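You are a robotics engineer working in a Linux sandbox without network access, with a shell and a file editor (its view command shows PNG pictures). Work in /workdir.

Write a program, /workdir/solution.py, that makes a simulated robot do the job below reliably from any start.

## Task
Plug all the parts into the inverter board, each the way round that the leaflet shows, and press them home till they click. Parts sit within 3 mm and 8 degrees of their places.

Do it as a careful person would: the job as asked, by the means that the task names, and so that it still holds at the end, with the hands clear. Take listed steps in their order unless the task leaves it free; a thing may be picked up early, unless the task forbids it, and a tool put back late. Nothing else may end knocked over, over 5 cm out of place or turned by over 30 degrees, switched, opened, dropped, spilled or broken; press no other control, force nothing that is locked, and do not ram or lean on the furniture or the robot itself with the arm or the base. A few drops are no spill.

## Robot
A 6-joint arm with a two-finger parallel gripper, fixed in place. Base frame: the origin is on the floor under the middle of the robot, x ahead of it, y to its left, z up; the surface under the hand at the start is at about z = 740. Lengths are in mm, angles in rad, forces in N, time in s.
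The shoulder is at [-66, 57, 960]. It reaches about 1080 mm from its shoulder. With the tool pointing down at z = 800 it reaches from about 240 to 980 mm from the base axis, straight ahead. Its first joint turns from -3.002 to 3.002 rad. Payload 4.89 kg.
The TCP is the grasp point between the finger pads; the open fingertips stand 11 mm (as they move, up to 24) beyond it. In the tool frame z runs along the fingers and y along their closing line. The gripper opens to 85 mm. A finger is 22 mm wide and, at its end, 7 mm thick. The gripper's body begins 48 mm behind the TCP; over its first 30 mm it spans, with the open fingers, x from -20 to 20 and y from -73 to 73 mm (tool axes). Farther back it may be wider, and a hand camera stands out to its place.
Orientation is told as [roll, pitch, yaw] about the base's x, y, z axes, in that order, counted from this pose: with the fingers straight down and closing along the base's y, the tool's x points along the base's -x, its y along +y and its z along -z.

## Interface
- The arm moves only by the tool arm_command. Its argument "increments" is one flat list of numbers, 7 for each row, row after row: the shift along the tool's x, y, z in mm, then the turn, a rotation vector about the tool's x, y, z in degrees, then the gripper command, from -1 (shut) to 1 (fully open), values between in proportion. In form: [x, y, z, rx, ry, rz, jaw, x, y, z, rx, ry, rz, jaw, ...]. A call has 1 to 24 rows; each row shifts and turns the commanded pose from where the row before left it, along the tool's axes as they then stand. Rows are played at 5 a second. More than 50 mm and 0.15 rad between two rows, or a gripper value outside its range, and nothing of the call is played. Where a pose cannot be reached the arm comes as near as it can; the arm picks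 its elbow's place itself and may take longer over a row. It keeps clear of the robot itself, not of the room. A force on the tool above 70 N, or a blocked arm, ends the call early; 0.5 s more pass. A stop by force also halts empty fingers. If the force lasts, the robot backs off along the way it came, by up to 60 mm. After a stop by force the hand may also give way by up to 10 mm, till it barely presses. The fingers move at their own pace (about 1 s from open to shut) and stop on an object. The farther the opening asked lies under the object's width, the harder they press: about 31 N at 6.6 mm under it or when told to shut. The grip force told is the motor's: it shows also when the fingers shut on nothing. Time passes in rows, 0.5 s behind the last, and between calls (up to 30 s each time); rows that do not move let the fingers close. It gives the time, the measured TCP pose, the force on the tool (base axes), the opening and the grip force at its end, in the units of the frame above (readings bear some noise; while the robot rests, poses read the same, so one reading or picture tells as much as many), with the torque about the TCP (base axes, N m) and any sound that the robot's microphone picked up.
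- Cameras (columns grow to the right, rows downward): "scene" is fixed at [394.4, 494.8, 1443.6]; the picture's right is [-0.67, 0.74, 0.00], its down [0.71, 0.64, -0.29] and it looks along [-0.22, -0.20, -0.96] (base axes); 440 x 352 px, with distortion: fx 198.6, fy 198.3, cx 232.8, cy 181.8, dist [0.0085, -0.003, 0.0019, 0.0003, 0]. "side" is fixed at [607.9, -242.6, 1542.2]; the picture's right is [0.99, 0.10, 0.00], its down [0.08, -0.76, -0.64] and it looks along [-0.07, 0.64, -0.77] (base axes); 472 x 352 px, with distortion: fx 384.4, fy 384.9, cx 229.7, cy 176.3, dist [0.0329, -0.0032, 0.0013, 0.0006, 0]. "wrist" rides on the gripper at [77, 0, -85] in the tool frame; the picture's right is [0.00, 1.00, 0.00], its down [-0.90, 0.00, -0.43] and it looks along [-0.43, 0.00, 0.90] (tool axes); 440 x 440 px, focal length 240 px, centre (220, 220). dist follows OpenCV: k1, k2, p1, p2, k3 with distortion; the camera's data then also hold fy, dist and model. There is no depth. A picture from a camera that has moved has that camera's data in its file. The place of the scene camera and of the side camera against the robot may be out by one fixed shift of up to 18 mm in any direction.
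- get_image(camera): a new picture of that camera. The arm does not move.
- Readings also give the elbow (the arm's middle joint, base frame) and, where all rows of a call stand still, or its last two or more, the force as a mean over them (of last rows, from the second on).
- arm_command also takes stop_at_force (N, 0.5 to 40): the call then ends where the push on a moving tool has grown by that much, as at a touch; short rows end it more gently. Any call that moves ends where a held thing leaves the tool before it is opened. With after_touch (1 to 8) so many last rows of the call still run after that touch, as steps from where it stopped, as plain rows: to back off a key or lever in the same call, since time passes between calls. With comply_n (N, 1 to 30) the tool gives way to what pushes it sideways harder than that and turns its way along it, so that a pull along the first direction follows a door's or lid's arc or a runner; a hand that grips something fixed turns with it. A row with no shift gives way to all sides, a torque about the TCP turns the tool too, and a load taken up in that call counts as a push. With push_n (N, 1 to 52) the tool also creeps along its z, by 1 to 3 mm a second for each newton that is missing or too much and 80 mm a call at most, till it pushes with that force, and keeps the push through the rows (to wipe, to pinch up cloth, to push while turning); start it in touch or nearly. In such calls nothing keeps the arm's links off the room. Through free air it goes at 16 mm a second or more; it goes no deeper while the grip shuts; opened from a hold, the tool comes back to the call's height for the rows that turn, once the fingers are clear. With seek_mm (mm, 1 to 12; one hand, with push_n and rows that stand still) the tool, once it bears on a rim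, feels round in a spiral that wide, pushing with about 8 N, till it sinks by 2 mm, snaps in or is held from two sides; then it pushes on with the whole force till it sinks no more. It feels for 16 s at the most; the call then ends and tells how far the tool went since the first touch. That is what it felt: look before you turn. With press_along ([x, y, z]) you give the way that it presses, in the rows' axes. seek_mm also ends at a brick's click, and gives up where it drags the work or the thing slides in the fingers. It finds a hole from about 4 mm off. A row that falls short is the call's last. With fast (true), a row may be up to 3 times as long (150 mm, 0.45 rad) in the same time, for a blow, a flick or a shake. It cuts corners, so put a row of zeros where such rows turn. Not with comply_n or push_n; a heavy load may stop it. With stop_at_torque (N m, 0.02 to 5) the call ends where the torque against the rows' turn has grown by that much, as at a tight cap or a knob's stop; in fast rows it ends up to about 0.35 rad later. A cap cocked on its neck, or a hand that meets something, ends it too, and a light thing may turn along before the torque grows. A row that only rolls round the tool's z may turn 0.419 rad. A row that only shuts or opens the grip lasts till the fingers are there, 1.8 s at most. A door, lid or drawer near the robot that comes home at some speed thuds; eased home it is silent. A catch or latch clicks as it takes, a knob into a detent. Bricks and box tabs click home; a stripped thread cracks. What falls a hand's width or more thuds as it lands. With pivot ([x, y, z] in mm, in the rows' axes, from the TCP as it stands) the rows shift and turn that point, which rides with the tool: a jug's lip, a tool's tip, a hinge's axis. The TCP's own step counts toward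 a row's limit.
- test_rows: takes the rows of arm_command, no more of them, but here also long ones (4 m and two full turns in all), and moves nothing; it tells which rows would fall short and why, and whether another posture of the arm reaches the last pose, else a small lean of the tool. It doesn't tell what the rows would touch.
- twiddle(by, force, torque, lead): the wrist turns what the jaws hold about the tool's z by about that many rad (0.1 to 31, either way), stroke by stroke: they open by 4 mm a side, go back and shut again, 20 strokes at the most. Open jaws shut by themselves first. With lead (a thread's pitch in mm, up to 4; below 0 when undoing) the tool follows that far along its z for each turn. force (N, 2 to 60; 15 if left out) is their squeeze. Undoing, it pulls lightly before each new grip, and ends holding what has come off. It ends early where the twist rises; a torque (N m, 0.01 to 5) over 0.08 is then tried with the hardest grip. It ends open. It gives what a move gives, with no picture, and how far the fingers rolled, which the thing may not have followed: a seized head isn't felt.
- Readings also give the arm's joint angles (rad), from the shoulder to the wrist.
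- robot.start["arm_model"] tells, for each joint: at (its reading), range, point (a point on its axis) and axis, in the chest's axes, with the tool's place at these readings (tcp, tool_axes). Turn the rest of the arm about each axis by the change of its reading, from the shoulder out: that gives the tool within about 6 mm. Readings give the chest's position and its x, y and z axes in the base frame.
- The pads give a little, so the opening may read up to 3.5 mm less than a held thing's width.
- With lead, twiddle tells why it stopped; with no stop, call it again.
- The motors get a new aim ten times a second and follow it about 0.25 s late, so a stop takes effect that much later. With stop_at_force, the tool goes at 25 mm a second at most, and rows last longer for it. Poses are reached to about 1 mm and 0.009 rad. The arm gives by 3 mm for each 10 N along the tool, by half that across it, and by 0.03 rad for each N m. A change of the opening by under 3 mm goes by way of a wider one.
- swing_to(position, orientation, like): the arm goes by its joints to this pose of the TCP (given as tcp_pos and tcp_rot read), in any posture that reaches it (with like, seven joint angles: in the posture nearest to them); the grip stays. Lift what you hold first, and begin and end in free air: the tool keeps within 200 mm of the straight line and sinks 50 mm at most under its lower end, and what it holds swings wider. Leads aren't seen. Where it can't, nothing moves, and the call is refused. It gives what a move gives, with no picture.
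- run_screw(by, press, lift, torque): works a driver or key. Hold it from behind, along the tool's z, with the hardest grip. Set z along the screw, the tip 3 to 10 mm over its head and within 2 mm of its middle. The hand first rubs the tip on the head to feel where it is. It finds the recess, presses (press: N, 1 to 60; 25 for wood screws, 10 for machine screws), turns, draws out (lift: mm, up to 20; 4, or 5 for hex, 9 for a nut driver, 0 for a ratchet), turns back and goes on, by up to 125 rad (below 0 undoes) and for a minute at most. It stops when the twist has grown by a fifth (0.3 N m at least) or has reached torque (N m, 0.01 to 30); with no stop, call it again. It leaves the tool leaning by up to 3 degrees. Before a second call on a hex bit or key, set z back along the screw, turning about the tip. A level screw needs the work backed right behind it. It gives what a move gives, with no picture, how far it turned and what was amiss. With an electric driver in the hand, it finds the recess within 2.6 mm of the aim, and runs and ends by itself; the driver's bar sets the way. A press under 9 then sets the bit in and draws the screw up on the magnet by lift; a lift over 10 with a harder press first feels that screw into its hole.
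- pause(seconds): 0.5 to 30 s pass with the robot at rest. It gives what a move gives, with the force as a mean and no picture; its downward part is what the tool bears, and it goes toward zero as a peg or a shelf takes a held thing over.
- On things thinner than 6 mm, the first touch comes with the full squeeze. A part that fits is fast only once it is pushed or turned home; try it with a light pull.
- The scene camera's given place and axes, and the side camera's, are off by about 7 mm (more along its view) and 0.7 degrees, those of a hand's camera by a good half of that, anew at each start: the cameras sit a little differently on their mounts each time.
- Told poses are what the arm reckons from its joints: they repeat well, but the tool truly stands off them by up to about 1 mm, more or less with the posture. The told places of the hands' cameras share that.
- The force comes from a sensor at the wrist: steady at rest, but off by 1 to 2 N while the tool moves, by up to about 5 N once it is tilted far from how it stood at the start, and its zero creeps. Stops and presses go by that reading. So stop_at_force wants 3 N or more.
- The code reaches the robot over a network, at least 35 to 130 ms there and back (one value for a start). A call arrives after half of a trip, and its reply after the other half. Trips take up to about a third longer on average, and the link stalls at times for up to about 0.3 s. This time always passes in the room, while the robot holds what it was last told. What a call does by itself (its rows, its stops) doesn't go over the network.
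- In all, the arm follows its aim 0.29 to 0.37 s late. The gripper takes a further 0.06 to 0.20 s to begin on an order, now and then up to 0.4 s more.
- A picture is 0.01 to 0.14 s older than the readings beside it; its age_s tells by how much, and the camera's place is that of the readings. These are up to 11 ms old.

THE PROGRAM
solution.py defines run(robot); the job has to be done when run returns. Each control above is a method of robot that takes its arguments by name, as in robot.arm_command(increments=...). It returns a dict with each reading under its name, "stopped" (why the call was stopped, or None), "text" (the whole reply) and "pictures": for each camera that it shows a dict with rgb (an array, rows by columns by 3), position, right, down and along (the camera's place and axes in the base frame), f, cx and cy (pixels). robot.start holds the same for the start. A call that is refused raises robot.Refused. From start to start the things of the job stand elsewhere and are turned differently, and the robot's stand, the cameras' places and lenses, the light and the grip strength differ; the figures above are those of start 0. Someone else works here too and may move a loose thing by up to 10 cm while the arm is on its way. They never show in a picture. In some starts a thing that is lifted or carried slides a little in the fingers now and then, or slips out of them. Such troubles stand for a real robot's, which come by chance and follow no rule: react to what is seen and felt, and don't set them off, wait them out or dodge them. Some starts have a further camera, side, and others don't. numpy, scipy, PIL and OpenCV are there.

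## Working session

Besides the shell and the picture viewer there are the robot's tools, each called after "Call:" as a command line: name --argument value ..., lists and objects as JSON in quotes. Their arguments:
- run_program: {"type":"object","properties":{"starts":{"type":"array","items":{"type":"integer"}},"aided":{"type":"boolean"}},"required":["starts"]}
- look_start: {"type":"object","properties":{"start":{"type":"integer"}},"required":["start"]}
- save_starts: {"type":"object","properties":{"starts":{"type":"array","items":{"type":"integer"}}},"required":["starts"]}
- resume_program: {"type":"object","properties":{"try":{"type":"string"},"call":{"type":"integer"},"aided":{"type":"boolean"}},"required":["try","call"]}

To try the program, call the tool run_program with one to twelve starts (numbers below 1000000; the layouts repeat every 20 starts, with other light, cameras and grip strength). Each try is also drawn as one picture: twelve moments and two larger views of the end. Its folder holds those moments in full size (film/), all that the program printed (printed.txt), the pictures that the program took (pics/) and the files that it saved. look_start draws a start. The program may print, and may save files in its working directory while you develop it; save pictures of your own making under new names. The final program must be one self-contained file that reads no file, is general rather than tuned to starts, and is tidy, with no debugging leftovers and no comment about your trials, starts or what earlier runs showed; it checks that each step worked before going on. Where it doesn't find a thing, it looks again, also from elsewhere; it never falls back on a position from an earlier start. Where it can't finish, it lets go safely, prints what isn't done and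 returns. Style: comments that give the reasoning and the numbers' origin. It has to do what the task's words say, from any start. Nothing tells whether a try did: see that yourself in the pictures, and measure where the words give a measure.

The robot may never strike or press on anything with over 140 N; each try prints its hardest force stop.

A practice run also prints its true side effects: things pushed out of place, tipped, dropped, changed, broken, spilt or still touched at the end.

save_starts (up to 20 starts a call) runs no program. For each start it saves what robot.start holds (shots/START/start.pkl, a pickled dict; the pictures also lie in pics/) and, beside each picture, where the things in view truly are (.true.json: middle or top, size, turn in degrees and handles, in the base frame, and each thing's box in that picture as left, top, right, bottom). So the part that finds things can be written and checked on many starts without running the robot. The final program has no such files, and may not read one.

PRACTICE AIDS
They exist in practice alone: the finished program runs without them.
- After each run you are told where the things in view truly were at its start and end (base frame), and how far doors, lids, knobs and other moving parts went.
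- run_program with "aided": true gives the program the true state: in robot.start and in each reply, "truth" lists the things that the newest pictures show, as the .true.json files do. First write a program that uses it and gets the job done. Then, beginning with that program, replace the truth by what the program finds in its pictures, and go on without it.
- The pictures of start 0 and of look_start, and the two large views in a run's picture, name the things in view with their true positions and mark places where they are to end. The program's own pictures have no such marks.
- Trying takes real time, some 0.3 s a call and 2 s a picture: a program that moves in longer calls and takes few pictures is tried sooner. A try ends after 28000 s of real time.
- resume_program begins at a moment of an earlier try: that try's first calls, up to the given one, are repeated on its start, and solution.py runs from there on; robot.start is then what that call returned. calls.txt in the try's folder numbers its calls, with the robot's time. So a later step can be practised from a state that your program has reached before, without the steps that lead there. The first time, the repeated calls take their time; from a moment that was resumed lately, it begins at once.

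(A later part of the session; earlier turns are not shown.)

```bash
cd /workdir && cat src/a_geometry.py src/a2_paints.py src/b_shapes.py src/c_kinematics.py
```

```text
import functools
import itertools
import math

import cv2
import numpy as np
from scipy.spatial import ConvexHull
from scipy.spatial.transform import Rotation

# ======================================================================================
# Poses: 4 x 4 matrices, lengths in mm
# ======================================================================================

X, Y, Z = np.eye(3)
TOOL_DOWN = np.diag([-1.0, 1.0, -1.0])  # the tool's axes at roll = pitch = yaw = 0


def unit(v):
    v = np.asarray(v, float)
    return v / np.maximum(np.linalg.norm(v, axis=-1, keepdims=True), 1e-12)


def turn(axis, degrees):
    return cv2.Rodrigues(unit(axis) * np.radians(degrees))[0]


def pose(R=None, p=(0, 0, 0)):
    T = np.eye(4)
    if R is not None:
        T[:3, :3] = R
    T[:3, 3] = p
    return T


def inverse(T):
    return pose(T[:3, :3].T, -T[:3, :3].T @ T[:3, 3])


def place(T, points):
    return np.asarray(points, float) @ T[:3, :3].T + T[:3, 3]


def shifted(T, by):
    return pose(T[:3, :3], T[:3, 3] + by)


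def rotvec(R):
    return Rotation.from_matrix(R).as_rotvec()


def twisted(T, twist, about):
    """T shifted by twist[:3] and turned by the rotation vector twist[3:] about a point."""
    R = cv2.Rodrigues(np.array(twist[3:6], float))[0]
    return pose(R, about - R @ about + twist[:3]) @ T


def twist_between(A, B, point=(0, 0, 0)):
    """Shift of a point that rides on A, and the rotation vector, which take A to B."""
    return np.r_[place(B, point) - place(A, point), rotvec(B[:3, :3] @ A[:3, :3].T)]


def apart(A, B, point=(0, 0, 0)):
    """How far two poses differ: mm at the given point, and degrees."""
    twist = twist_between(A, B, point)
    return np.linalg.norm(twist[:3]), np.degrees(np.linalg.norm(twist[3:]))


def between(A, B, share, point=(0, 0, 0)):
    return twisted(A, share * twist_between(A, B, point), place(A, point))


def heading(v):
    return np.degrees(np.arctan2(v[1], v[0]))


def level(degrees):
    return np.array([np.cos(np.radians(degrees)), np.sin(np.radians(degrees)), 0.0])


# ======================================================================================
# Paints
# ======================================================================================

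# Hue and its leeway (degrees), range of saturation and range of brightness of each paint, as
# measured in pictures that are balanced so that the grey mat reads 150, 150, 150.
PAINTS = {
    "mat": (0, 180, (0, 0.04), (70, 225)),
    "table": (141, 10, (0.1, 0.18), (75, 230)),
    "pcb": (141, 9, (0.15, 0.7), (45, 170)),
    "black": (0, 180, (0, 0.1), (0, 80)),
    "grey": (0, 180, (0, 0.08), (25, 190)),
    "white": (0, 180, (0, 0.13), (90, 500)),
    "metal": (0, 180, (0, 0.2), (65, 500)),
    "navy": (-140, 18, (0.2, 0.6), (22, 120)),
    "blue": (-144, 5, (0.45, 0.72), (55, 250)),
    "yellow": (47, 4, (0.5, 0.85), (90, 330)),
    "copper": (38, 9, (0.45, 0.85), (45, 200)),
    "orange": (22, 4, (0.5, 0.8), (65, 320)),
    "green": (123, 5, (0.33, 0.62), (40, 220)),
    "purple": (-91, 9, (0.25, 0.75), (28, 125)),
    "red": (0, 6, (0.42, 0.95), (30, 135)),
}
# "any" is for print, holes and other patches that are of no one colour.
PAINT = {name: index for index, name in enumerate([*PAINTS, "any"])}


def likeness_to_paints(rgb):
    """For each paint, how well each pixel fits it, from 0 to 1. Grain is about 2.5 levels."""
    red, green, blue = cv2.split(rgb)
    value = np.maximum(np.maximum(red, green), blue)
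    chroma, hue = cv2.cartToPolar(red - (green + blue) / 2, 0.866 * (green - blue), angleInDegrees=True)
    maps = np.zeros((len(PAINT), *value.shape), np.float32)
    for index, (middle, leeway, saturation, brightness) in enumerate(PAINTS.values()):
        off_hue = np.maximum(np.abs((hue - middle + 180) % 360 - 180) - leeway, 0) * (np.pi / 180)
        off_chroma = chroma - np.clip(chroma, saturation[0] * value, saturation[1] * value)
        off_value = value - np.clip(value, *brightness)
        maps[index] = np.exp(-0.5 * ((off_hue * chroma / (2 + 0.05 * chroma)) ** 2 +
                                     (off_chroma / (1.5 + 0.025 * value)) ** 2 +
                                     (off_value / (3 + 0.1 * value)) ** 2))
    return maps

# ======================================================================================
# Shapes: every thing is a set of boxes and cylinders with flat marks on them
# ======================================================================================

# Axes in which a prism's outline is drawn, for each direction in which it is drawn out.
PRISM_AXES = {"z": np.array([X, Y, Z]), "y": np.array([X, Z, Y]), "x": np.array([Y, Z, X])}
CUBE = np.array(list(itertools.product((-1.0, 1.0), repeat=3)))


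def ball_of_directions(count):
    """Directions spread evenly, on a golden spiral."""
    z = 1 - 2 * (np.arange(count) + 0.5) / count
    around = np.arange(count) * np.pi * (3 - np.sqrt(5))
    return np.c_[np.sqrt(1 - z * z) * np.cos(around), np.sqrt(1 - z * z) * np.sin(around), z]


DIRECTIONS = ball_of_directions(200)


class Prism:
    """A convex outline drawn out from lo to hi along an axis.

    bevel is the radius of its rounded edges; a smooth prism stands for a cylinder. With facing
    (+1 or -1) it is only a mark on a face that looks that way along the axis. sides gives each
    side a paint of its own. A prism that is not crisp shows no edges worth looking for.
    """

    def __init__(self, outline, lo, hi, paint, axis="z", bevel=0.0, smooth=False, facing=0,
                 sides=None, crisp=True):
        self.outline, self.lo, self.hi = np.array(outline, float), lo, hi  # anticlockwise
        self.axes, self.bevel, self.smooth = PRISM_AXES[axis], bevel, smooth
        self.facing, self.crisp = facing, crisp
        self.paint, self.side_paints = paint, sides or [paint] * len(self.outline)
        self.steps = np.roll(self.outline, -1, 0) - self.outline
        self.outward = unit(self.steps[:, ::-1] * [1, -1])
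        self.corners = np.r_[self.lift(self.outline, lo), self.lift(self.outline, hi)]
        self.normals = np.r_[self.lift(self.outward, 0), [-self.axes[2], self.axes[2]]]
        self.offsets = np.r_[(self.outward * self.outline).sum(1), -lo, hi]

    def lift(self, flat, height):
        return np.c_[flat, np.broadcast_to(height, len(flat))] @ self.axes

    def block(self):
        """Middle, axes, half sizes and radius of the outline's corners, as one row."""
        low, high = np.r_[self.outline.min(0), self.lo], np.r_[self.outline.max(0), self.hi]
        half = (high - low) / 2
        return np.r_[(low + half) @ self.axes, self.axes.ravel(), half, half[:2].min() * self.smooth]

    def edges(self, spacing):
        """Rows of: point, direction, the two faces' normals, bevel, smooth, length stood for."""
        rows = []

        def add(a, b, n1, n2, smooth=False):
            length = np.linalg.norm(b - a)
            count = max(1, int(length / spacing + 0.37))
            for s in (np.arange(count) + 0.5) / count:
                rows.append(np.r_[a + s * (b - a), (b - a) / length, n1, n2, self.bevel, smooth,
                                  length / count])

        n = len(self.outline)
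        low, high, up = self.corners[:n], self.corners[n:], self.axes[2]
        for i in range(n):
            j = (i + 1) % n
            if self.facing:
                add(high[i], high[j], self.facing * up, self.facing * up)
            else:
                add(low[i], low[j], self.normals[i], -up)
                add(high[i], high[j], self.normals[i], up)
                add(low[j], high[j], self.normals[i], self.normals[j],
                    self.smooth and self.side_paints[i] == self.side_paints[j])
        return np.array(rows)

    def skin(self, spacing):
        """Rows of: a point of the surface, its normal, the area that it stands for, its paint."""
        def spread(a, b):
            count = max(1, int(abs(b - a) / spacing + 0.6))
            return a + (b - a) * (np.arange(count) + 0.5) / count

        low, high = self.outline.min(0), self.outline.max(0)
        grid = np.array(list(itertools.product(spread(low[0], high[0]), spread(low[1], high[1]))))
        grid = grid[(grid @ self.outward.T <= self.offsets[:-2] + 1e-6).all(1)]
        area = cv2.contourArea(self.outline.astype(np.float32))
        patches = [(self.lift(grid, height), sign * self.axes[2], area, self.paint)
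                   for sign, height in ((-1, self.lo), (1, self.hi))
                   if self.facing in (0, sign) and len(grid)]
        if not self.facing:
            for corner, step, normal, paint in zip(self.outline, self.steps, self.normals,
                                                   self.side_paints):
                length = np.linalg.norm(step)
                s, h = np.meshgrid(spread(0, length) / length, spread(self.lo, self.hi))
                patches.append((self.lift(corner + s.reshape(-1, 1) * step, h.ravel()), normal,
                                length * (self.hi - self.lo), paint))
        return np.vstack([np.c_[points, np.tile(np.r_[normal, area / len(points), PAINT[paint]],
                                                (len(points), 1))]
                          for points, normal, area, paint in patches])


def rectangle(a, b):
    return [(a[0], b[0]), (a[1], b[0]), (a[1], b[1]), (a[0], b[1])]


def span(width, middle=0.0):
    return middle - width / 2, middle + width / 2


def circle(radius, a=0.0, b=0.0, count=8):
    angles = (np.arange(count) + 0.5) * 2 * np.pi / count
    # The corners lie as far outside the true circle as the sides' middles lie inside it.
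    radius = radius * 2 / (1 + np.cos(np.pi / count))
    return np.c_[a + radius * np.cos(angles), b + radius * np.sin(angles)]


def box(x, y, z, paint, **more):
    return Prism(rectangle(x, y), z[0], z[1], paint, **more)


def mark(outline, height, paint, axis="z", facing=1, crisp=True):
    return Prism(outline, height, height, paint, axis, facing=facing, crisp=crisp)


class Shape:
    """Prisms in one frame."""

    def __init__(self, prisms, edge_spacing=2.0):
        self.prisms, self.edge_spacing = prisms, edge_spacing
        self.solids = [p for p in prisms if not p.facing]
        self.corners = np.vstack([p.corners for p in self.solids])
        self.normals = np.vstack([p.normals for p in self.solids])
        self.offsets = np.concatenate([p.offsets for p in self.solids])
        self.first_face = np.cumsum([0] + [len(p.offsets) for p in self.solids[:-1]])
        self.middle = (self.corners.min(0) + self.corners.max(0)) / 2
        self.radius = np.linalg.norm(self.corners - self.middle, axis=1).max()
        self.blocks = np.array([p.block() for p in self.solids])
        # The paints that each solid may show, its marks' included, as a set of bits.
        self.block_paints = np.array([
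            sum(1 << PAINT[paint] for paint in {solid.paint, *solid.side_paints} | {
                m.paint for m in prisms if m.facing and
                (m.corners.mean(0) @ solid.normals.T - solid.offsets).max() < 1})
            for solid in self.solids])

    def edges(self):
        edges = np.vstack([p.edges(self.edge_spacing) for p in self.prisms if p.crisp])
        # An edge that is sunk in another prism never shows.
        return edges[self.gap(edges[:, :3] + 0.1 * (edges[:, 6:9] + edges[:, 9:12])) > -0.05]

    @functools.lru_cache(maxsize=None)
    def skin(self, spacing):
        """Rows as Prism.skin gives them, and from which of the DIRECTIONS each can be seen."""
        skins = []
        for i, prism in enumerate(self.prisms):
            skin = prism.skin(spacing * (0.6 if prism.facing else 1))
            bare = self.gap(skin[:, :3] + 0.3 * skin[:, 3:6]) > 0
            for later in self.prisms[i + 1:]:
                if later.facing:
                    outside = (skin[:, :3] @ later.normals.T - later.offsets)[:, :-2].max(1)
                    bare &= (outside > 0) | (skin[:, 3:6] @ later.axes[2] * later.facing < 0.5)
            skins.append(skin[bare])
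        skin = np.vstack(skins)
        lifted = skin[:, :3] + 0.6 * skin[:, 3:6]
        seen = [(skin[:, 3:6] @ d < 0.1) | ~self.hides(lifted, self.middle + 200 * d)
                for d in DIRECTIONS]
        return skin.astype(np.float32), np.array(seen)

    def gap(self, points):
        """Distance of points from the shape (negative inside; an underestimate off its edges)."""
        heights = points @ self.normals.T - self.offsets
        return np.maximum.reduceat(heights, self.first_face, axis=1).min(1)

    def hides(self, points, eye):
        """Which of the points the shape hides from an eye; all in the shape's frame."""
        start = (points @ self.normals.T - self.offsets).astype(np.float32)
        rate = (self.normals @ eye - self.offsets).astype(np.float32) - start
        rate[np.abs(rate) < 1e-6] = 1e-6
        crossing = -start / rate
        enter = np.maximum.reduceat(np.where(rate < 0, crossing, 0), self.first_face, axis=1)
        leave = np.minimum.reduceat(np.where(rate > 0, crossing, 1), self.first_face, axis=1)
        return (leave > np.maximum(enter, 0) + 1e-3).any(1)


class Blocks:
    """The solids of placed shapes, [(shape, pose), ...], for distances and silhouettes."""

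    def __init__(self, placed):
        rows = np.vstack([shape.blocks for shape, _ in placed])
        T = np.array([T for shape, T in placed for _ in shape.blocks])
        self.middles = np.einsum("nij,nj->ni", T[:, :3, :3], rows[:, :3]) + T[:, :3, 3]
        self.axes = rows[:, 3:12].reshape(-1, 3, 3) @ T[:, :3, :3].transpose(0, 2, 1)
        self.halves, self.rounding = rows[:, 12:15], rows[:, 15]
        self.paints = np.concatenate([shape.block_paints for shape, _ in placed])
        reach = np.einsum("ni,nij->nj", self.halves, np.abs(self.axes))
        self.low, self.high = self.middles - reach, self.middles + reach

    def gaps(self, points, radii, far):
        """Distance of each ball from the nearest solid (negative inside), far at the most."""
        reach = np.broadcast_to(radii + far, len(points))[:, None]
        low, high = points - reach, points + reach
        near = np.flatnonzero((self.high > low.min(0)).all(1) & (self.low < high.max(0)).all(1))
        close = low[:, 2, None] < self.high[near, 2]
        for k in (0, 1):
            close &= (low[:, k, None] < self.high[near, k]) & (high[:, k, None] > self.low[near, k])
        ball, solid = np.nonzero(close)
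        solid = near[solid]
        local = np.einsum("nij,nj->ni", self.axes[solid], points[ball] - self.middles[solid])
        out, rounding = np.abs(local) - self.halves[solid], self.rounding[solid]
        side = outside(out[:, 0] + rounding, out[:, 1] + rounding) - rounding
        gaps = np.full(len(points), float(far))
        np.minimum.at(gaps, ball, outside(side, out[:, 2]) + far - reach[ball, 0])
        return gaps

    def in_front(self, point, eye):
        """Which solids may stand between a point and an eye.

        A solid cannot, if both lie beyond the face that the point is farthest out of.
        """
        here = np.einsum("nij,nj->ni", self.axes, point - self.middles)
        there = np.einsum("nij,nj->ni", self.axes, eye - self.middles)
        rows, face = np.arange(len(here)), (np.abs(here) - self.halves).argmax(1)
        return there[rows, face] * np.sign(here[rows, face]) < self.halves[rows, face]


def outside(a, b):
    """Signed distance from a corner, given the signed distances from its two sides."""
    return np.hypot(np.maximum(a, 0), np.maximum(b, 0)) + np.minimum(np.maximum(a, b), 0)

# ======================================================================================
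# The arm's kinematics. Link lengths and joint ranges are those of the robot's arm model.
# ======================================================================================

SHOULDER = np.array([60.0, 0.0, 960.0])  # where the first two axes meet
UPPER_ARM, FOREARM, SIDE_OFFSET, WRIST_OFFSET, HAND = 425.0, 392.0, 134.0, 100.0, 242.0
# The ranges, less a margin; the elbow and the fifth joint also keep off their singular ends.
JOINTS_LOW = np.array([-2.9, -1.6, 0.22, -1.1, 0.35, -3.0])
JOINTS_HIGH = np.array([2.9, 1.9, 2.8, 4.7, 2.8, 3.0])


def joints_for(T):
    """Joint angles for a tool pose, elbow up and wrist as at the start; None if out of reach."""
    z = T[:3, 2]
    w = T[:3, 3] - HAND * z - SHOULDER
    far = math.hypot(w[0], w[1])
    if far < SIDE_OFFSET + 40:
        return None
    q1 = math.atan2(w[1], w[0]) - math.asin(SIDE_OFFSET / far)
    c, s = math.cos(q1), math.sin(q1)
    out, side = z[0] * c + z[1] * s, z[1] * c - z[0] * s
    slope = math.atan2(-out, -z[2])  # of the link between the fourth and the fifth joint
    x = w[0] * c + w[1] * s - WRIST_OFFSET * math.cos(slope)
    h = w[2] + WRIST_OFFSET * math.sin(slope)
    bend = (x * x + h * h - UPPER_ARM ** 2 - FOREARM ** 2) / (2 * UPPER_ARM * FOREARM)
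    if abs(bend) >= 1:
        return None
    q3 = math.acos(bend)
    q2 = math.atan2(x, h) - math.atan2(FOREARM * math.sin(q3), UPPER_ARM + FOREARM * bend)
    link = np.array([c * math.cos(slope), s * math.cos(slope), -math.sin(slope)])
    q = np.array([q1, q2, q3, q2 + q3 - slope, math.acos(max(-1.0, min(1.0, side))),
                  math.atan2(T[:3, 1] @ link, -T[:3, 0] @ link)])
    return q if (q > JOINTS_LOW).all() and (q < JOINTS_HIGH).all() else None


def chain(q):
    """The tool's pose at these joint angles, and the middles of the elbow and the three wrists."""
    out, side = level(math.degrees(q[0])), level(math.degrees(q[0]) + 90)
    elbow = SHOULDER + UPPER_ARM * (math.sin(q[1]) * out + math.cos(q[1]) * Z)
    forearm_end = elbow + FOREARM * (math.sin(q[1] + q[2]) * out + math.cos(q[1] + q[2]) * Z)
    slope = q[1] + q[2] - q[3]
    link = math.cos(slope) * out - math.sin(slope) * Z
    ahead = -math.sin(slope) * out - math.cos(slope) * Z
    z = math.cos(q[4]) * side + math.sin(q[4]) * ahead
    across = math.cos(q[4]) * ahead - math.sin(q[4]) * side
    x = -math.cos(q[5]) * link - math.sin(q[5]) * across
    y = math.sin(q[5]) * link - math.cos(q[5]) * across
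    second = forearm_end + SIDE_OFFSET * side
    third = second + WRIST_OFFSET * link
    return pose(np.array([x, y, z]).T, third + HAND * z), np.array([elbow, forearm_end, second, third])
```

```bash
cd /workdir && cat src/d_things.py
```

```text
# ======================================================================================
# The kit. Sizes are measured from close pictures, and from the fingers' opening on the parts.
#
# The board's frame has x along its long side, toward the relay; y toward the leaflet; z up from
# the mat. A part's frame stands in the middle of its body's underside and, once the part is
# seated the way round that the leaflet shows, has the board's axes: the capacitor's stripe
# toward +x, the cards' chips and the terminals' wire holes toward -y, the relay's bar and the
# wide end of the sensor's wedge toward -x.
# ======================================================================================

PCB_TOP, MAT_THICKNESS = 30.5, 8.0
MAT = ((-390, 390), (-115, 250))
TABLE = ((-600, 600), (-370, 465))


class Kind:
    """A kind of part.

    seats: where its sockets are, with their size, the height of their tops and their paint.
    nests: the black holders on the mat that fit it, each with its turn in degrees.
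    grips: where the pads may bear: closing axis, ranges of x, y and z, and what it costs.
    """

    def __init__(self, name, prisms, seats, socket, nests, grips, reversible=False):
        self.name, self.shape, self.reversible = name, Shape(prisms), reversible
        self.paint, self.round = prisms[0].paint, prisms[0].smooth and prisms[0].axes[2, 2] == 1
        self.pin_length, self.height = -self.shape.corners[:, 2].min(), self.shape.corners[:, 2].max()
        self.grips = grips
        width, depth, top, paint = socket
        self.seats = [pose(None, (x, y, top)) for x, y in seats]
        self.sockets = [box(span(width, x), span(depth, y), (PCB_TOP - 1, top), paint) for x, y in seats]
        # A nest is a copy of the socket, 1.5 mm larger, without the top millimetre's lead-in.
        top -= PCB_TOP + 0.9
        self.nests = [pose(turn(Z, degrees), (x, y, top)) for x, y, degrees in nests]
        self.nest_boxes = [box(span((depth if degrees else width) + 1.5, x),
                               span((width if degrees else depth) + 1.5, y), (-1, top), "black")
                           for x, y, degrees in nests]


def pins(places, length, width=1.4, depth=1.4):
    return [box(span(width, x), span(depth), (-length, 0), "metal", crisp=width > 5) for x in places]


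def card(name, paint, width, height, chip, lamp, tabs, **more):
    chip_x, chip_z = chip
    prisms = [box(span(width), span(1.6), (0, height), paint),
              box(chip_x, (-10.2, -0.8), chip_z, "black", bevel=0.4),
              box(lamp[0], (-4.2, -0.8), lamp[1], "any", crisp=False),
              *[box(span(w, x), span(1.6), (-8, 0), "any", crisp=False) for x, w in tabs]]
    return Kind(name, prisms, grips=[(Y, chip_x, (-10.2, 0.8), chip_z, 0),
                                     (X, span(width), span(1.6), (0, height), 2),
                                     (X, chip_x, (-10.2, -0.8), chip_z, 2)], **more)


def block_grips(width, depth, height, pin_length):
    """Across either pair of sides; or, only to move the part, from its top to its pins' ends."""
    return [(X, span(width), span(depth), (0, height), 0.2),
            (Y, span(width), span(depth), (0, height), 0),
            (Z, span(width - 8), span(2), (-pin_length, height), 4)]


def terminal(name, paint, width, screws, **more):
    prisms = [box(span(width), span(16.7), (0, 20.8), paint, bevel=0.7),
              *[box(span(6, x), span(6), (-8.5, 0), paint, bevel=0.5) for x in screws],
              *[mark(circle(2.85, x, 0, 10), 21.1, "metal") for x in screws],
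              *[mark(rectangle(span(6.6, x), (6, 14)), -8.55, "black", "y", -1) for x in screws]]
    return Kind(name, prisms, grips=block_grips(width, 16.7, 20.8, 8.5), **more)


# In the order of the leaflet's steps.
KINDS = [
    card("gate driver card", "purple", 35.8, 34.2, chip=((-14.9, 6.2), (15.5, 32.3)),
         lamp=((9.7, 15.1), (21.2, 29.3)), tabs=((-7.2, 16.5), (10.5, 9.2)),
         seats=[(-24, 58), (26, 58), (-24, 13), (26, 13)], socket=(40.2, 9.2, 41, "black"),
         nests=[(-270, 120, 0), (-200, 120, 0), (200, 120, 0), (270, 120, 0)]),
    Kind("capacitor",
         [Prism(circle(14.85, count=30), 0, 40.1, "navy", bevel=1, smooth=True,
                sides=["white"] * 2 + ["navy"] * 25 + ["white"] * 3),
          *pins((-5, 5), 6), mark(circle(11.5, count=20), 40.3, "metal"),
          mark(rectangle((11.1, 14.4), span(11.4)), 40.6, "white")],
         seats=[(-94, -36), (-94, 11), (-94, 58)], socket=(26.2, 22.2, 38, "black"),
         nests=[(-200, 50, 0), (-270, 50, 90), (-340, 50, 0)],
         grips=[(X, span(30), span(1), (1, 39), 0)]),
    Kind("current sensor",
         [box(span(29.8), span(13.4), (0, 27.4), "blue", bevel=0.7), *pins((-9, 3, 9), 6.6),
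          mark([(-9.5, -4.6), (10, -0.9), (10, 0.9), (-9.5, 4.6)], 27.7, "white")],
         seats=[(95, 8)], socket=(30.4, 14.4, 39, "white"), nests=[(270, 50, 90)],
         grips=block_grips(29.8, 13.4, 27.4, 6.6)),
    Kind("ring choke",
         [Prism(circle(17.9, 0, 23.3, 30), -6.4, 6.4, "copper", "y", bevel=1.5, smooth=True),
          box(span(35.7), span(19.6), (0, 4.7), "black", bevel=0.5), *pins((-12, 12), 6.6),
          *[mark(circle(9.2, 0, 23.3, 16), 6.4 * side, "any", "y", side) for side in (-1, 1)]],
         seats=[(95, 55)], socket=(36.4, 20.4, 39, "white"), nests=[(340, 50, 0)],
         grips=[(Y, span(26), span(14), (11, 38), 0), (X, span(37), span(12), (22, 24.6), 0.2)],
         reversible=True),
    card("control card", "red", 60, 40.6, chip=((-25, 10.4), (20.2, 37.9)),
         lamp=((18.4, 23.5), (27.6, 35.7)), tabs=((-9.4, 34.4), (19.4, 13.1)),
         seats=[(4, -28)], socket=(64.2, 9.2, 41, "black"), nests=[(210, -15, 0)]),
    Kind("relay",
         [box(span(28.8), span(25.8), (0, 25.4), "black", bevel=0.7),
          *pins((-8,), 8.6, 5, 1), *pins((3, 9.5), 8.6, 2.8, 1),
          mark(rectangle((-12.7, -6), span(22.5)), 25.7, "white"),
          mark(rectangle((-4, 12.5), span(19)), 25.7, "any", crisp=False)],
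         seats=[(100, -36)], socket=(32.3, 26.3, 41, "grey"), nests=[(200, 50, 0)],
         grips=block_grips(28.8, 25.8, 25.4, 8.6)),
    Kind("fuse",
         [box(span(28.8), span(6.6), (0, 18.6), "yellow", bevel=0.5),
          box(span(28.8), span(8.6), (18.5, 22), "yellow", bevel=0.5), *pins((-8, 8), 11.6, 8.3)],
         seats=[(-45, -68), (0, -68)], socket=(34.2, 12.3, 44, "black"),
         nests=[(-200, -15, 0), (-270, -15, 90)],
         grips=[(X, span(28.8), span(6.6), (0, 22), 0), (Y, span(28.8), span(8.6), (18.5, 22), 0),
                (Z, span(22), span(1.4), (-11.6, 22), 4)], reversible=True),
    terminal("green terminal block", "green", 30.5, (-10.2, 0, 10.2), seats=[(55, -72)],
             socket=(34.9, 14.4, 41, "green"), nests=[(300, -15, 0)]),
    terminal("orange terminal block", "orange", 20.2, (-5.1, 5.1), seats=[(-112, -73)],
             socket=(24.7, 14.4, 41, "orange"), nests=[(-340, -15, 0)]),
]


def board_prisms():
    heat_sink = box(span(270), span(170), (-1, PCB_TOP - 1.5), "grey", crisp=False)
    pcb = box(span(270), span(170), (PCB_TOP - 1.6, PCB_TOP), "pcb")
    # White bars beside the capacitors' sockets show where the stripes go.
    bars = [mark(rectangle((-77.8, -69.3), span(22.5, y)), PCB_TOP, "white") for y in (-36, 11, 58)]
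    return [heat_sink, pcb, *bars, *[p for kind in KINDS for p in kind.sockets + kind.nest_boxes]]


BOARD = Shape(board_prisms(), edge_spacing=4.0)
# The mat has black sides, and black lettering in one corner.
MAT_SHAPE = Shape([box(*MAT, (-MAT_THICKNESS, 0), "mat"),
                   box(MAT[0], span(0.2, MAT[1][0]), (-MAT_THICKNESS, 0), "black"),
                   box(MAT[0], span(0.2, MAT[1][1]), (-MAT_THICKNESS, 0), "black"),
                   box(span(0.2, MAT[0][0]), MAT[1], (-MAT_THICKNESS, 0), "black"),
                   box(span(0.2, MAT[0][1]), MAT[1], (-MAT_THICKNESS, 0), "black"),
                   box((-378, -285), (-110, -96), (-1, 0), "black")])
# The table stands in a corner of the room. Nothing lower than its top is of use to the arm.
TABLE_SHAPE = Shape([box(span(4000), span(4000), (-300, -MAT_THICKNESS), "table")])
WALLS = Shape([box(span(4000), (TABLE[1][1], 900), (-300, 1500), "any"),
               box((TABLE[0][1], 1100), span(4000), (-300, 1500), "any")])
# The leaflet, 420 by 325 mm, stands just behind the mat and leans back by 28 degrees.
LEAFLET = Shape([box(span(422), (0, 80), (-10, 328), "any")])
BENCH = [(BOARD, pose()), (MAT_SHAPE, pose()), (TABLE_SHAPE, pose()), (WALLS, pose()),
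         (LEAFLET, pose(turn(X, -28.3), (0, 253, -MAT_THICKNESS)))]

# ======================================================================================
# The hand and the arm, as balls
# ======================================================================================

FULL_OPENING, PAD_WIDTH, PAD_LENGTH = 85.0, 22.0, 37.5
# The wrist camera in the tool's frame, as the robot tells it: right, down, along, place.
MOUNT = pose(np.array([[0, 1, 0], [-0.9028, 0, -0.43], [-0.43, 0, 0.9028]]).T, (76.9, 0, -83.6))


def fingertip(opening):
    """How far the fingertips stand beyond the TCP: they swing on links of 57.5 mm."""
    return math.sqrt(57.5 ** 2 - (37 - (85.4 - opening) / 2) ** 2) - 33


def balls(x, y, z, radius):
    """Balls that fill a box, as rows of middle and radius."""
    def spread(low, high):
        inner = max(high - low - 2 * radius, 0)
        return (low + high) / 2 + np.linspace(-0.5, 0.5, math.ceil(inner / (1.6 * radius)) + 1) * inner

    return np.array([(*p, radius) for p in itertools.product(spread(*x), spread(*y), spread(*z))])


def rod(a, b, radius):
    count = math.ceil(np.linalg.norm(np.subtract(b, a)) / (1.2 * radius)) + 1
    return np.c_[np.linspace(a, b, count), np.full(count, radius)]


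# A finger, with y counted out from the pad's face and z from its tip: the tip's corners, the
# pad, the stiffener behind it, the knuckle.
FINGER = np.vstack([[(x, y, 0, 0) for x in (-11, -5.5, 0, 5.5, 11) for y in (0, 7.5)],
                    balls((-11, 11), (0, 7.5), (-12, 0), 2),
                    balls((-11, 11), (0, 7.5), (-39, -10), 3.75),
                    balls((-8, 8), (6, 14), (-38, -7), 4),
                    balls((-12, 12), (10, 22), (-42, -29), 6),
                    balls((-14, 14), (0, 32), (-58, -37), 7)])
# Palm, motor, coupling and force sensor; then the camera with its strut.
PALM = np.vstack([balls((-24, 24), (-38, 38), (-100, -62), 13), rod((0, 0, -108), (0, 0, -205), 43),
                  balls((66, 104), (-18, 18), (-114, -76), 10), rod((40, 0, -125), (80, 0, -105), 10)])


@functools.lru_cache(maxsize=None)
def hand_balls(opening):
    """The hand at an opening, in the tool's frame; the fingers' balls come first."""
    half, tip = opening / 2, fingertip(opening)
    crank = math.radians(-11 + 46 * (1 - opening / FULL_OPENING))
    elbow = (30.6 + 32 * math.cos(crank), -83.5 + 32 * math.sin(crank))
    links = np.vstack([rod((x, 13, -77.5), (x, half + 7.5, tip - 44.5), 7) for x in (-13, 0, 13)] +
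                      [rod((x, *elbow), (x, half + 25.5, tip - 51), 8) for x in (-6, 6)] +
                      [rod((x, *elbow), (x, 30.6, -83.5), 9) for x in (-6, 6)])
    finger, mirror = FINGER + (0, half, tip, 0), (1, -1, 1, 1)
    return np.vstack([finger, finger * mirror, links, links * mirror, PALM])


def arm_balls(q):
    """The wrist's housings and the forearm at these joint angles, in the base's frame."""
    elbow, first, second, third = chain(q)[1]
    return np.vstack([rod(elbow, first, 52), rod(first, second, 60), rod(second, third, 60)])
```

```bash
cd /workdir && cat src/e_pictures.py src/f_board.py
```

```text
# ======================================================================================
# Pictures of the wrist camera
# ======================================================================================

FAINT_STEP = 5.0  # a step in tone that just stands out of the grain


class Calibration:
    """The board's pose in the base's frame, and how the wrist camera differs from what is told."""

    def __init__(self):
        self.board, self.mount_error, self.gain = pose(), pose(), np.ones(3, np.float32)


class View:
    """A picture and the place it was taken from, in the board's frame."""

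    def __init__(self, picture, opening, calibration):
        axes = np.array([picture["right"], picture["down"], picture["along"]]).T
        self.told = pose(Rotation.from_matrix(axes).as_matrix(), picture["position"])
        self.rgb, self.f = picture["rgb"], picture["f"]
        self.centre = np.array([picture["cx"], picture["cy"]]) - 0.5  # pixels count from their middles
        self.size = np.array(self.rgb.shape[1::-1])
        self.opening, self.calibration = opening, calibration
        self.settle()

    def settle(self):
        """Takes up the calibration as it now stands."""
        told = inverse(self.calibration.board) @ self.told
        camera = told @ self.calibration.mount_error
        self.tool, self.eye, self.axes = told @ inverse(MOUNT), camera[:3, 3], camera[:3, :3].T
        self.hand = np.zeros(self.rgb.shape[:2], np.uint8)
        hand = hand_balls(round(self.opening))
        local = self.local(place(self.tool, hand[:, :3]))
        for (x, y, depth), radius in zip(local, hand[:, 3]):
            if depth > radius + 12:
                middle = np.round(self.centre + self.f * np.array([x, y]) / depth).astype(int)
                cv2.circle(self.hand, middle.tolist(), int(self.f * (radius + 2.5) / depth), 1, -1)

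    def local(self, points):
        return (points - self.eye) @ self.axes.T

    def project(self, points):
        local = self.local(points)
        return self.centre + self.f * local[..., :2] / np.maximum(local[..., 2:], 1)

    def pixel_rate(self, points):
        """How the pixels of points move as the points do."""
        local = self.local(points)
        slant = (local[:, :2] / local[:, 2:])[:, :, None]
        return self.f / local[:, 2, None, None] * (self.axes[None, :2] - slant * self.axes[2])

    def shows(self, points, past_hand=True):
        """Which points lie in the picture (and, with past_hand, clear of the hand)."""
        pixels = np.round(self.project(points)).astype(int)
        inside = (self.local(points)[:, 2] > 30) & ((pixels > 4) & (pixels < self.size - 5)).all(1)
        if past_hand:
            inside[inside] = self.hand[pixels[inside, 1], pixels[inside, 0]] == 0
        return inside

    def scale_at(self, point):
        """Pixels per mm."""
        return self.f / max(self.local(point)[2], 30)

    def tones(self):
        return to_tones(self.rgb)

    def plain_tones(self):
        """Without thin bright lines, such as the print round the sockets."""
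        return to_tones(cv2.morphologyEx(self.rgb, cv2.MORPH_OPEN, np.ones((3, 3), np.uint8)))

    def likeness(self):
        balanced = self.rgb.astype(np.float32) * self.calibration.gain
        return (likeness_to_paints(cv2.GaussianBlur(balanced, (0, 0), 0.6)) * 255).astype(np.uint8)

    def silhouettes(self, blocks, grown):
        """The outline in the picture of each solid, grown by so many mm; None if out of sight."""
        corners = blocks.middles[:, None] + (CUBE * (blocks.halves[:, None] + grown)) @ blocks.axes
        local = self.local(corners)
        for points in local:
            ahead = points[:, 2] > 20
            if not ahead.all():
                # Cut off what lies behind the camera.
                a, b = points[ahead][:, None], points[~ahead][None]
                cuts = a + (b - a) * ((a[..., 2:] - 20) / (a[..., 2:] - b[..., 2:]))
                points = np.vstack([points[ahead], cuts.reshape(-1, 3)])
            pixels = self.centre + self.f * points[:, :2] / points[:, 2:]
            if ahead.any() and (pixels.max(0) > 0).all() and (pixels.min(0) < self.size).all():
                yield cv2.convexHull(np.round(pixels).astype(np.int32))
            else:
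                yield None


def to_tones(rgb):
    """Square roots, so that the grain is alike in light and shade."""
    return cv2.GaussianBlur(np.sqrt(rgb.astype(np.float32) + 8) * 16, (0, 0), 0.6)


def sample(image, pixels, border=cv2.BORDER_REPLICATE):
    """Bilinear look-up of an image at an array (rows, columns, 2) of pixel positions."""
    return cv2.remap(image, pixels.astype(np.float32), None, cv2.INTER_LINEAR, borderMode=border)


class Evidence:
    """What a view says for and against each paint, where the known things don't account for it.

    It covers a window round a point, or the whole picture. Where a known thing or the hand may
    stand before the point, it says nothing. With held, the hand is behind the point instead.
    """

    def __init__(self, view, known, point=None, radius=60, held=False):
        self.view, self.held = view, held
        low, high = np.zeros(2, int), view.size
        if point is not None:
            reach = 1.4 * radius * view.scale_at(point)
            low = np.clip(view.project(point) - reach, 0, view.size - 3).astype(int)
            high = np.clip(view.project(point) + reach, low + 3, view.size).astype(int)
        window = np.s_[low[1]:high[1], low[0]:high[0]]
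        self.low, self.size = low, high - low
        hand = view.hand[window] > 0
        expected = np.where(hand, 1 << PAINT["black"] | 1 << PAINT["grey"], 0).astype(np.int32)
        covered = (hand & (not held)).astype(np.uint8)
        before = known.in_front(point, view.eye) if point is not None else np.zeros(len(known.paints))
        for outline, paints, is_before in zip(view.silhouettes(known, 1.2), known.paints, before):
            if outline is not None:
                inside = cv2.fillConvexPoly(np.zeros_like(covered), outline - low, 1)
                expected[inside > 0] |= paints
                if is_before:
                    covered |= inside
        likeness = view.likeness[:, window[0], window[1]]
        explained = np.zeros_like(covered)
        for index in range(len(PAINTS)):
            explained = np.maximum(explained, likeness[index] * (expected >> index & 1).astype(np.uint8))
        self.open = covered == 0
        self.open[[0, -1]] = self.open[:, [0, -1]] = False
        # A pixel that fits nothing counts a little against a paint.
        self.gain = (likeness.astype(np.float32) - np.maximum(explained, 40)) * (self.open / np.float32(255))
        self.gain[PAINT["any"]] = 0
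        self.likeness = likeness

    def look_up(self, shape, poses, spacing):
        """For each pose and point of the shape's skin: index into the maps, and area seen (px)."""
        skin, seen = shape.skin(spacing)
        view = self.view
        axes = (view.axes @ poses[:, :3, :3]).astype(np.float32)
        origins = view.local(poses[:, :3, 3]).astype(np.float32)
        local = axes @ skin[:, :3].T + origins[:, :, None]
        scale = np.float32(view.f) / np.maximum(local[:, 2], 20)
        offset = view.centre - self.low + 0.5
        column = np.clip(local[:, 0] * scale + np.float32(offset[0]), 0, self.size[0] - 1).astype(int)
        row = np.clip(local[:, 1] * scale + np.float32(offset[1]), 0, self.size[1] - 1).astype(int)
        toward = unit(-np.einsum("nji,nj->ni", axes, origins) - shape.middle).astype(np.float32)
        area = np.maximum(toward @ skin[:, 3:6].T, 0) * seen[(toward @ DIRECTIONS.T).argmax(1)]
        area *= skin[:, 6] * scale * scale
        return (skin[:, 7].astype(int) * self.size[1] + row) * self.size[0] + column, area

    def score(self, shape, poses, spacing):
        """For each pose: the pixels that speak for it, less those that speak against it."""
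        index, area = self.look_up(shape, poses, spacing)
        return (self.gain.ravel()[index] * area).sum(1)

    def tally(self, shape, T):
        """Pixels of the shape at T that are in sight, that fit their paint, and their score."""
        index, area = self.look_up(shape, T[None], 2.0)
        area = area * self.open.ravel()[index % self.open.size] * (index < PAINT["any"] * self.open.size)
        return np.array([area.sum(), (area * self.likeness.ravel()[index]).sum() / 255,
                         (area * self.gain.ravel()[index]).sum()])

    def shows(self, points):
        pixels = np.clip(np.round(self.view.project(points)) - self.low, 0, self.size - 1).astype(int)
        return self.view.shows(points, past_hand=False) & self.open[pixels[:, 1], pixels[:, 0]]


def visible_edges(view, shape, T, shows):
    """The edge points of a shape at T that a view shows: places, directions, lengths stood for."""
    e = shape.edges
    eye = place(inverse(T), view.eye)
    ray = unit(eye - e[:, :3])
    front1, front2 = (e[:, 6:9] * ray).sum(1), (e[:, 9:12] * ray).sum(1)
    outline = (front1 > 0) != (front2 > 0)
    # A crease beside a face seen almost edge-on merges with that face's other edge.
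    crease = (np.minimum(front1, front2) > 0.15) & (e[:, 13] == 0)
    e, ray, outline = (a[outline | crease] for a in (e, ray, outline))
    # A rounded edge is seen where the line of sight grazes it; a rounded crease at its middle.
    both = e[:, 6:9] + e[:, 9:12]
    graze = unit(np.cross(e[:, 3:6], ray))
    graze *= np.sign((graze * both).sum(1))[:, None]
    bulge = np.where(outline[:, None], graze, unit(both))
    inward = both / (1 + (e[:, 6:9] * e[:, 9:12]).sum(1))[:, None]
    points = place(T, e[:, :3] + e[:, 12:13] * (bulge - inward))
    seen = shows(points) & ~shape.hides(e[:, :3] + 0.25 * bulge + 0.3 * ray, eye)
    return points[seen], e[seen, 3:6] @ T[:3, :3].T, e[seen, 14]


def find_edges(view, tones, points, directions, reach):
    """Looks across each predicted edge, up to reach pixels, for the step in colour.

    Returns how a shift of each point moves its edge in the picture (px per mm), how far off
    the step lies (px), and how clear it is (0 to 1).
    """
    pixels, rate = view.project(points), view.pixel_rate(points)
    along = unit(np.einsum("nij,nj->ni", rate, directions))
    across = along[:, ::-1] * [1, -1]
    offsets = np.arange(-reach - 1, reach + 1.01, 0.5)
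    line = pixels[:, None] + offsets[:, None] * across[:, None]
    profile = sum(sample(tones, line + s * along[:, None]) for s in (-1.2, 0, 1.2)) / 3
    step = np.linalg.norm(profile[:, 2:] - profile[:, :-2], axis=2)
    middle, offsets = step[:, 1:-1], offsets[2:-2]
    peak = (middle >= step[:, :-2]) & (middle > step[:, 2:])
    clear = middle ** 2 / (middle ** 2 + FAINT_STEP ** 2)
    merit = peak * clear * middle ** 0.25 * np.exp(-0.5 * (offsets / (0.75 * reach)) ** 2)
    best, rows = merit.argmax(1), np.arange(len(points))
    left, top, right = (step[rows, best + k] for k in range(3))
    fraction = 0.5 * (left - right) / np.minimum(left - 2 * top + right, -1e-6)
    off = offsets[best] + 0.5 * np.clip(fraction, -0.5, 0.5)
    return np.einsum("ni,nij->nj", across, rate), off, (peak * clear)[rows, best]

# ======================================================================================
# Finding the board, and calibrating the wrist camera on it
# ======================================================================================

TABLE_HEIGHT = 740.0


def rough_features(rgb, valid, pixel):
    """Darkness and greenness against the surroundings, which light and colour cast leave alone."""
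    logs = np.log(rgb.astype(np.float32) + 12)
    raw = np.dstack([-logs.mean(2), 4 * (logs[..., 1] - logs[..., 0])]) * valid[..., None]
    around = cv2.GaussianBlur(raw, (0, 0), 110 / pixel)
    around /= cv2.GaussianBlur(valid, (0, 0), 110 / pixel)[..., None] + 1e-3
    return np.clip(cv2.GaussianBlur(raw - around * valid[..., None], (0, 0), 1), -0.7, 0.7)


def from_above(picture, middle, half, pixel):
    """The features of a picture of any camera, as seen straight down on the mat's level."""
    steps = np.arange(-round(half / pixel), round(half / pixel) + 1) * pixel
    x, y = np.meshgrid(middle[0] + steps, middle[1] + steps)
    points = np.dstack([x, y, np.full(x.shape, TABLE_HEIGHT + 20)]) - picture["position"]
    local = points @ np.array([picture["right"], picture["down"], picture["along"]]).T
    slant = local[..., :2] / np.maximum(local[..., 2:], 1)
    # The fixed cameras' distortion stays under two pixels, which does not matter here.
    pixels = slant * picture["f"] + (picture["cx"], picture["cy"])
    clear = np.ones(picture["rgb"].shape[:2], np.float32)
    if "dist" not in picture:
        clear -= View(picture, FULL_OPENING, Calibration()).hand
    valid = (sample(clear, pixels, cv2.BORDER_CONSTANT) > 0.99).astype(np.float32)
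    return rough_features(sample(picture["rgb"], pixels), valid, pixel)


def board_template(pixel):
    """The features of the mat with the board and the nests, centred on the board."""
    count = round(700 / pixel)
    x, y = np.meshgrid(*[np.arange(-count, count + 1) * pixel] * 2)
    rgb = np.full((*x.shape, 3), (125, 150, 135), np.float32)
    colours = {"mat": (150, 150, 150), "pcb": (50, 90, 65), "black": (45, 45, 45)}
    for prism in MAT_SHAPE.solids[:1] + BOARD.solids:
        if prism.paint in colours:
            low, high = prism.outline.min(0), prism.outline.max(0)
            rgb[(x > low[0]) & (x < high[0]) & (y > low[1]) & (y < high[1])] = colours[prism.paint]
    features = rough_features(rgb, np.ones(x.shape, np.float32), pixel)
    left, right, front, back = (count + round(edge / pixel) for edge in (-440, 440, -165, 250))
    return features[front:back, left:right], (count - left, count - front)


def board_roughly(pictures, middle, half, pixel, headings):
    """The board's likeliest pose in a square about a point, and how well it matches (up to 1)."""
    seen = sum(from_above(picture, middle, half, pixel) for picture in pictures)
    template, origin = board_template(pixel)
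    centre, best = (len(seen) - 1) / 2, (-1.0, pose())
    for degrees in headings:
        turned = cv2.warpAffine(seen, cv2.getRotationMatrix2D((centre, centre), degrees, 1), seen.shape[:2])
        # A floor under the contrast keeps blank stretches from matching by chance.
        energy = cv2.matchTemplate((turned ** 2).sum(2), np.ones(template.shape[:2], np.float32), cv2.TM_CCORR)
        own = (template ** 2).sum()
        match = cv2.matchTemplate(turned, template, cv2.TM_CCORR) / np.sqrt(own * np.maximum(energy, 0.3 * own))
        _, peak, _, corner = cv2.minMaxLoc(match)
        if peak > best[0]:
            R = turn(Z, degrees)
            offset = R @ np.r_[(np.add(corner, origin) - centre) * pixel, 0]
            best = peak, pose(R, offset + (middle[0], middle[1], TABLE_HEIGHT + MAT_THICKNESS))
    return best[1], best[0]


def upper_edges():
    """The board's and the nests' top edges; the lower ones drown in shadows and print."""
    shape = Shape(BOARD.prisms, 4.0)
    shape.edges = shape.edges[shape.edges[:, 11] > 0.5]
    return shape


BOARD_EDGES = upper_edges()


def calibrate(views, calibration, reaches):
    """Fits the board's pose and the camera's mount to the views; tells the share of edges met.

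    What is known beforehand: the table is level, and the mount is out by a few mm and about
    half a degree. Turned and tilted views tell the mount's error from the board's.
    """
    firmness = np.r_[[1e-3] * 3, [2e4] * 2, 10, [0.02] * 3, [3e3] * 3]
    for reach in reaches:
        normal, pull, met, count = np.diag(firmness), np.zeros(12), 0, 1
        pull[3:5] = firmness[3:5] * np.cross(Z, calibration.board[2, :3])[:2]
        pull[6:] = -firmness[6:] * twist_between(pose(), calibration.mount_error)
        for view in views:
            points, directions, _ = visible_edges(view, BOARD_EDGES, pose(), view.shows)
            if len(points) < 10:
                continue
            rate, off, clear = find_edges(view, view.plain_tones, points, directions, reach)
            own_rate = rate @ view.axes.T
            slopes = np.c_[rate, np.cross(points, rate), -own_rate, -np.cross(view.local(points), own_rate)]
            weights = clear / (1 + (off / (0.25 * reach)) ** 2) ** 2
            normal += slopes.T @ (slopes * weights[:, None])
            pull += slopes.T @ (weights * off)
            met, count = met + ((np.abs(off) < 0.7) & (clear > 0.5)).sum(), count + len(off)
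        step = np.linalg.solve(normal, pull)
        calibration.board = calibration.board @ twisted(pose(), step[:6], np.zeros(3))
        calibration.mount_error = calibration.mount_error @ twisted(pose(), step[6:], np.zeros(3))
        for view in views:
            view.settle()
    return met / count


def balance_colours(views, calibration):
    """Sets the gains that make the mat read 150, 150, 150."""
    points = np.array([(x, y, 0.0) for x in range(-380, 380, 9) for y in range(-105, 240, 9)
                       if abs(x) > 170 or y > 130])
    colours = []
    for view in views:
        pixels = np.round(view.project(points[view.shows(points)])).astype(int)
        colours.append(view.rgb[pixels[:, 1], pixels[:, 0]])
    colours = np.vstack(colours) + 0.5
    brightness = colours.mean(1)
    lit = colours[brightness > np.percentile(brightness, 25)]
    tint = np.median(lit / lit.mean(1, keepdims=True), axis=0)
    calibration.gain = (150 / np.median(brightness) / tint).astype(np.float32)
```

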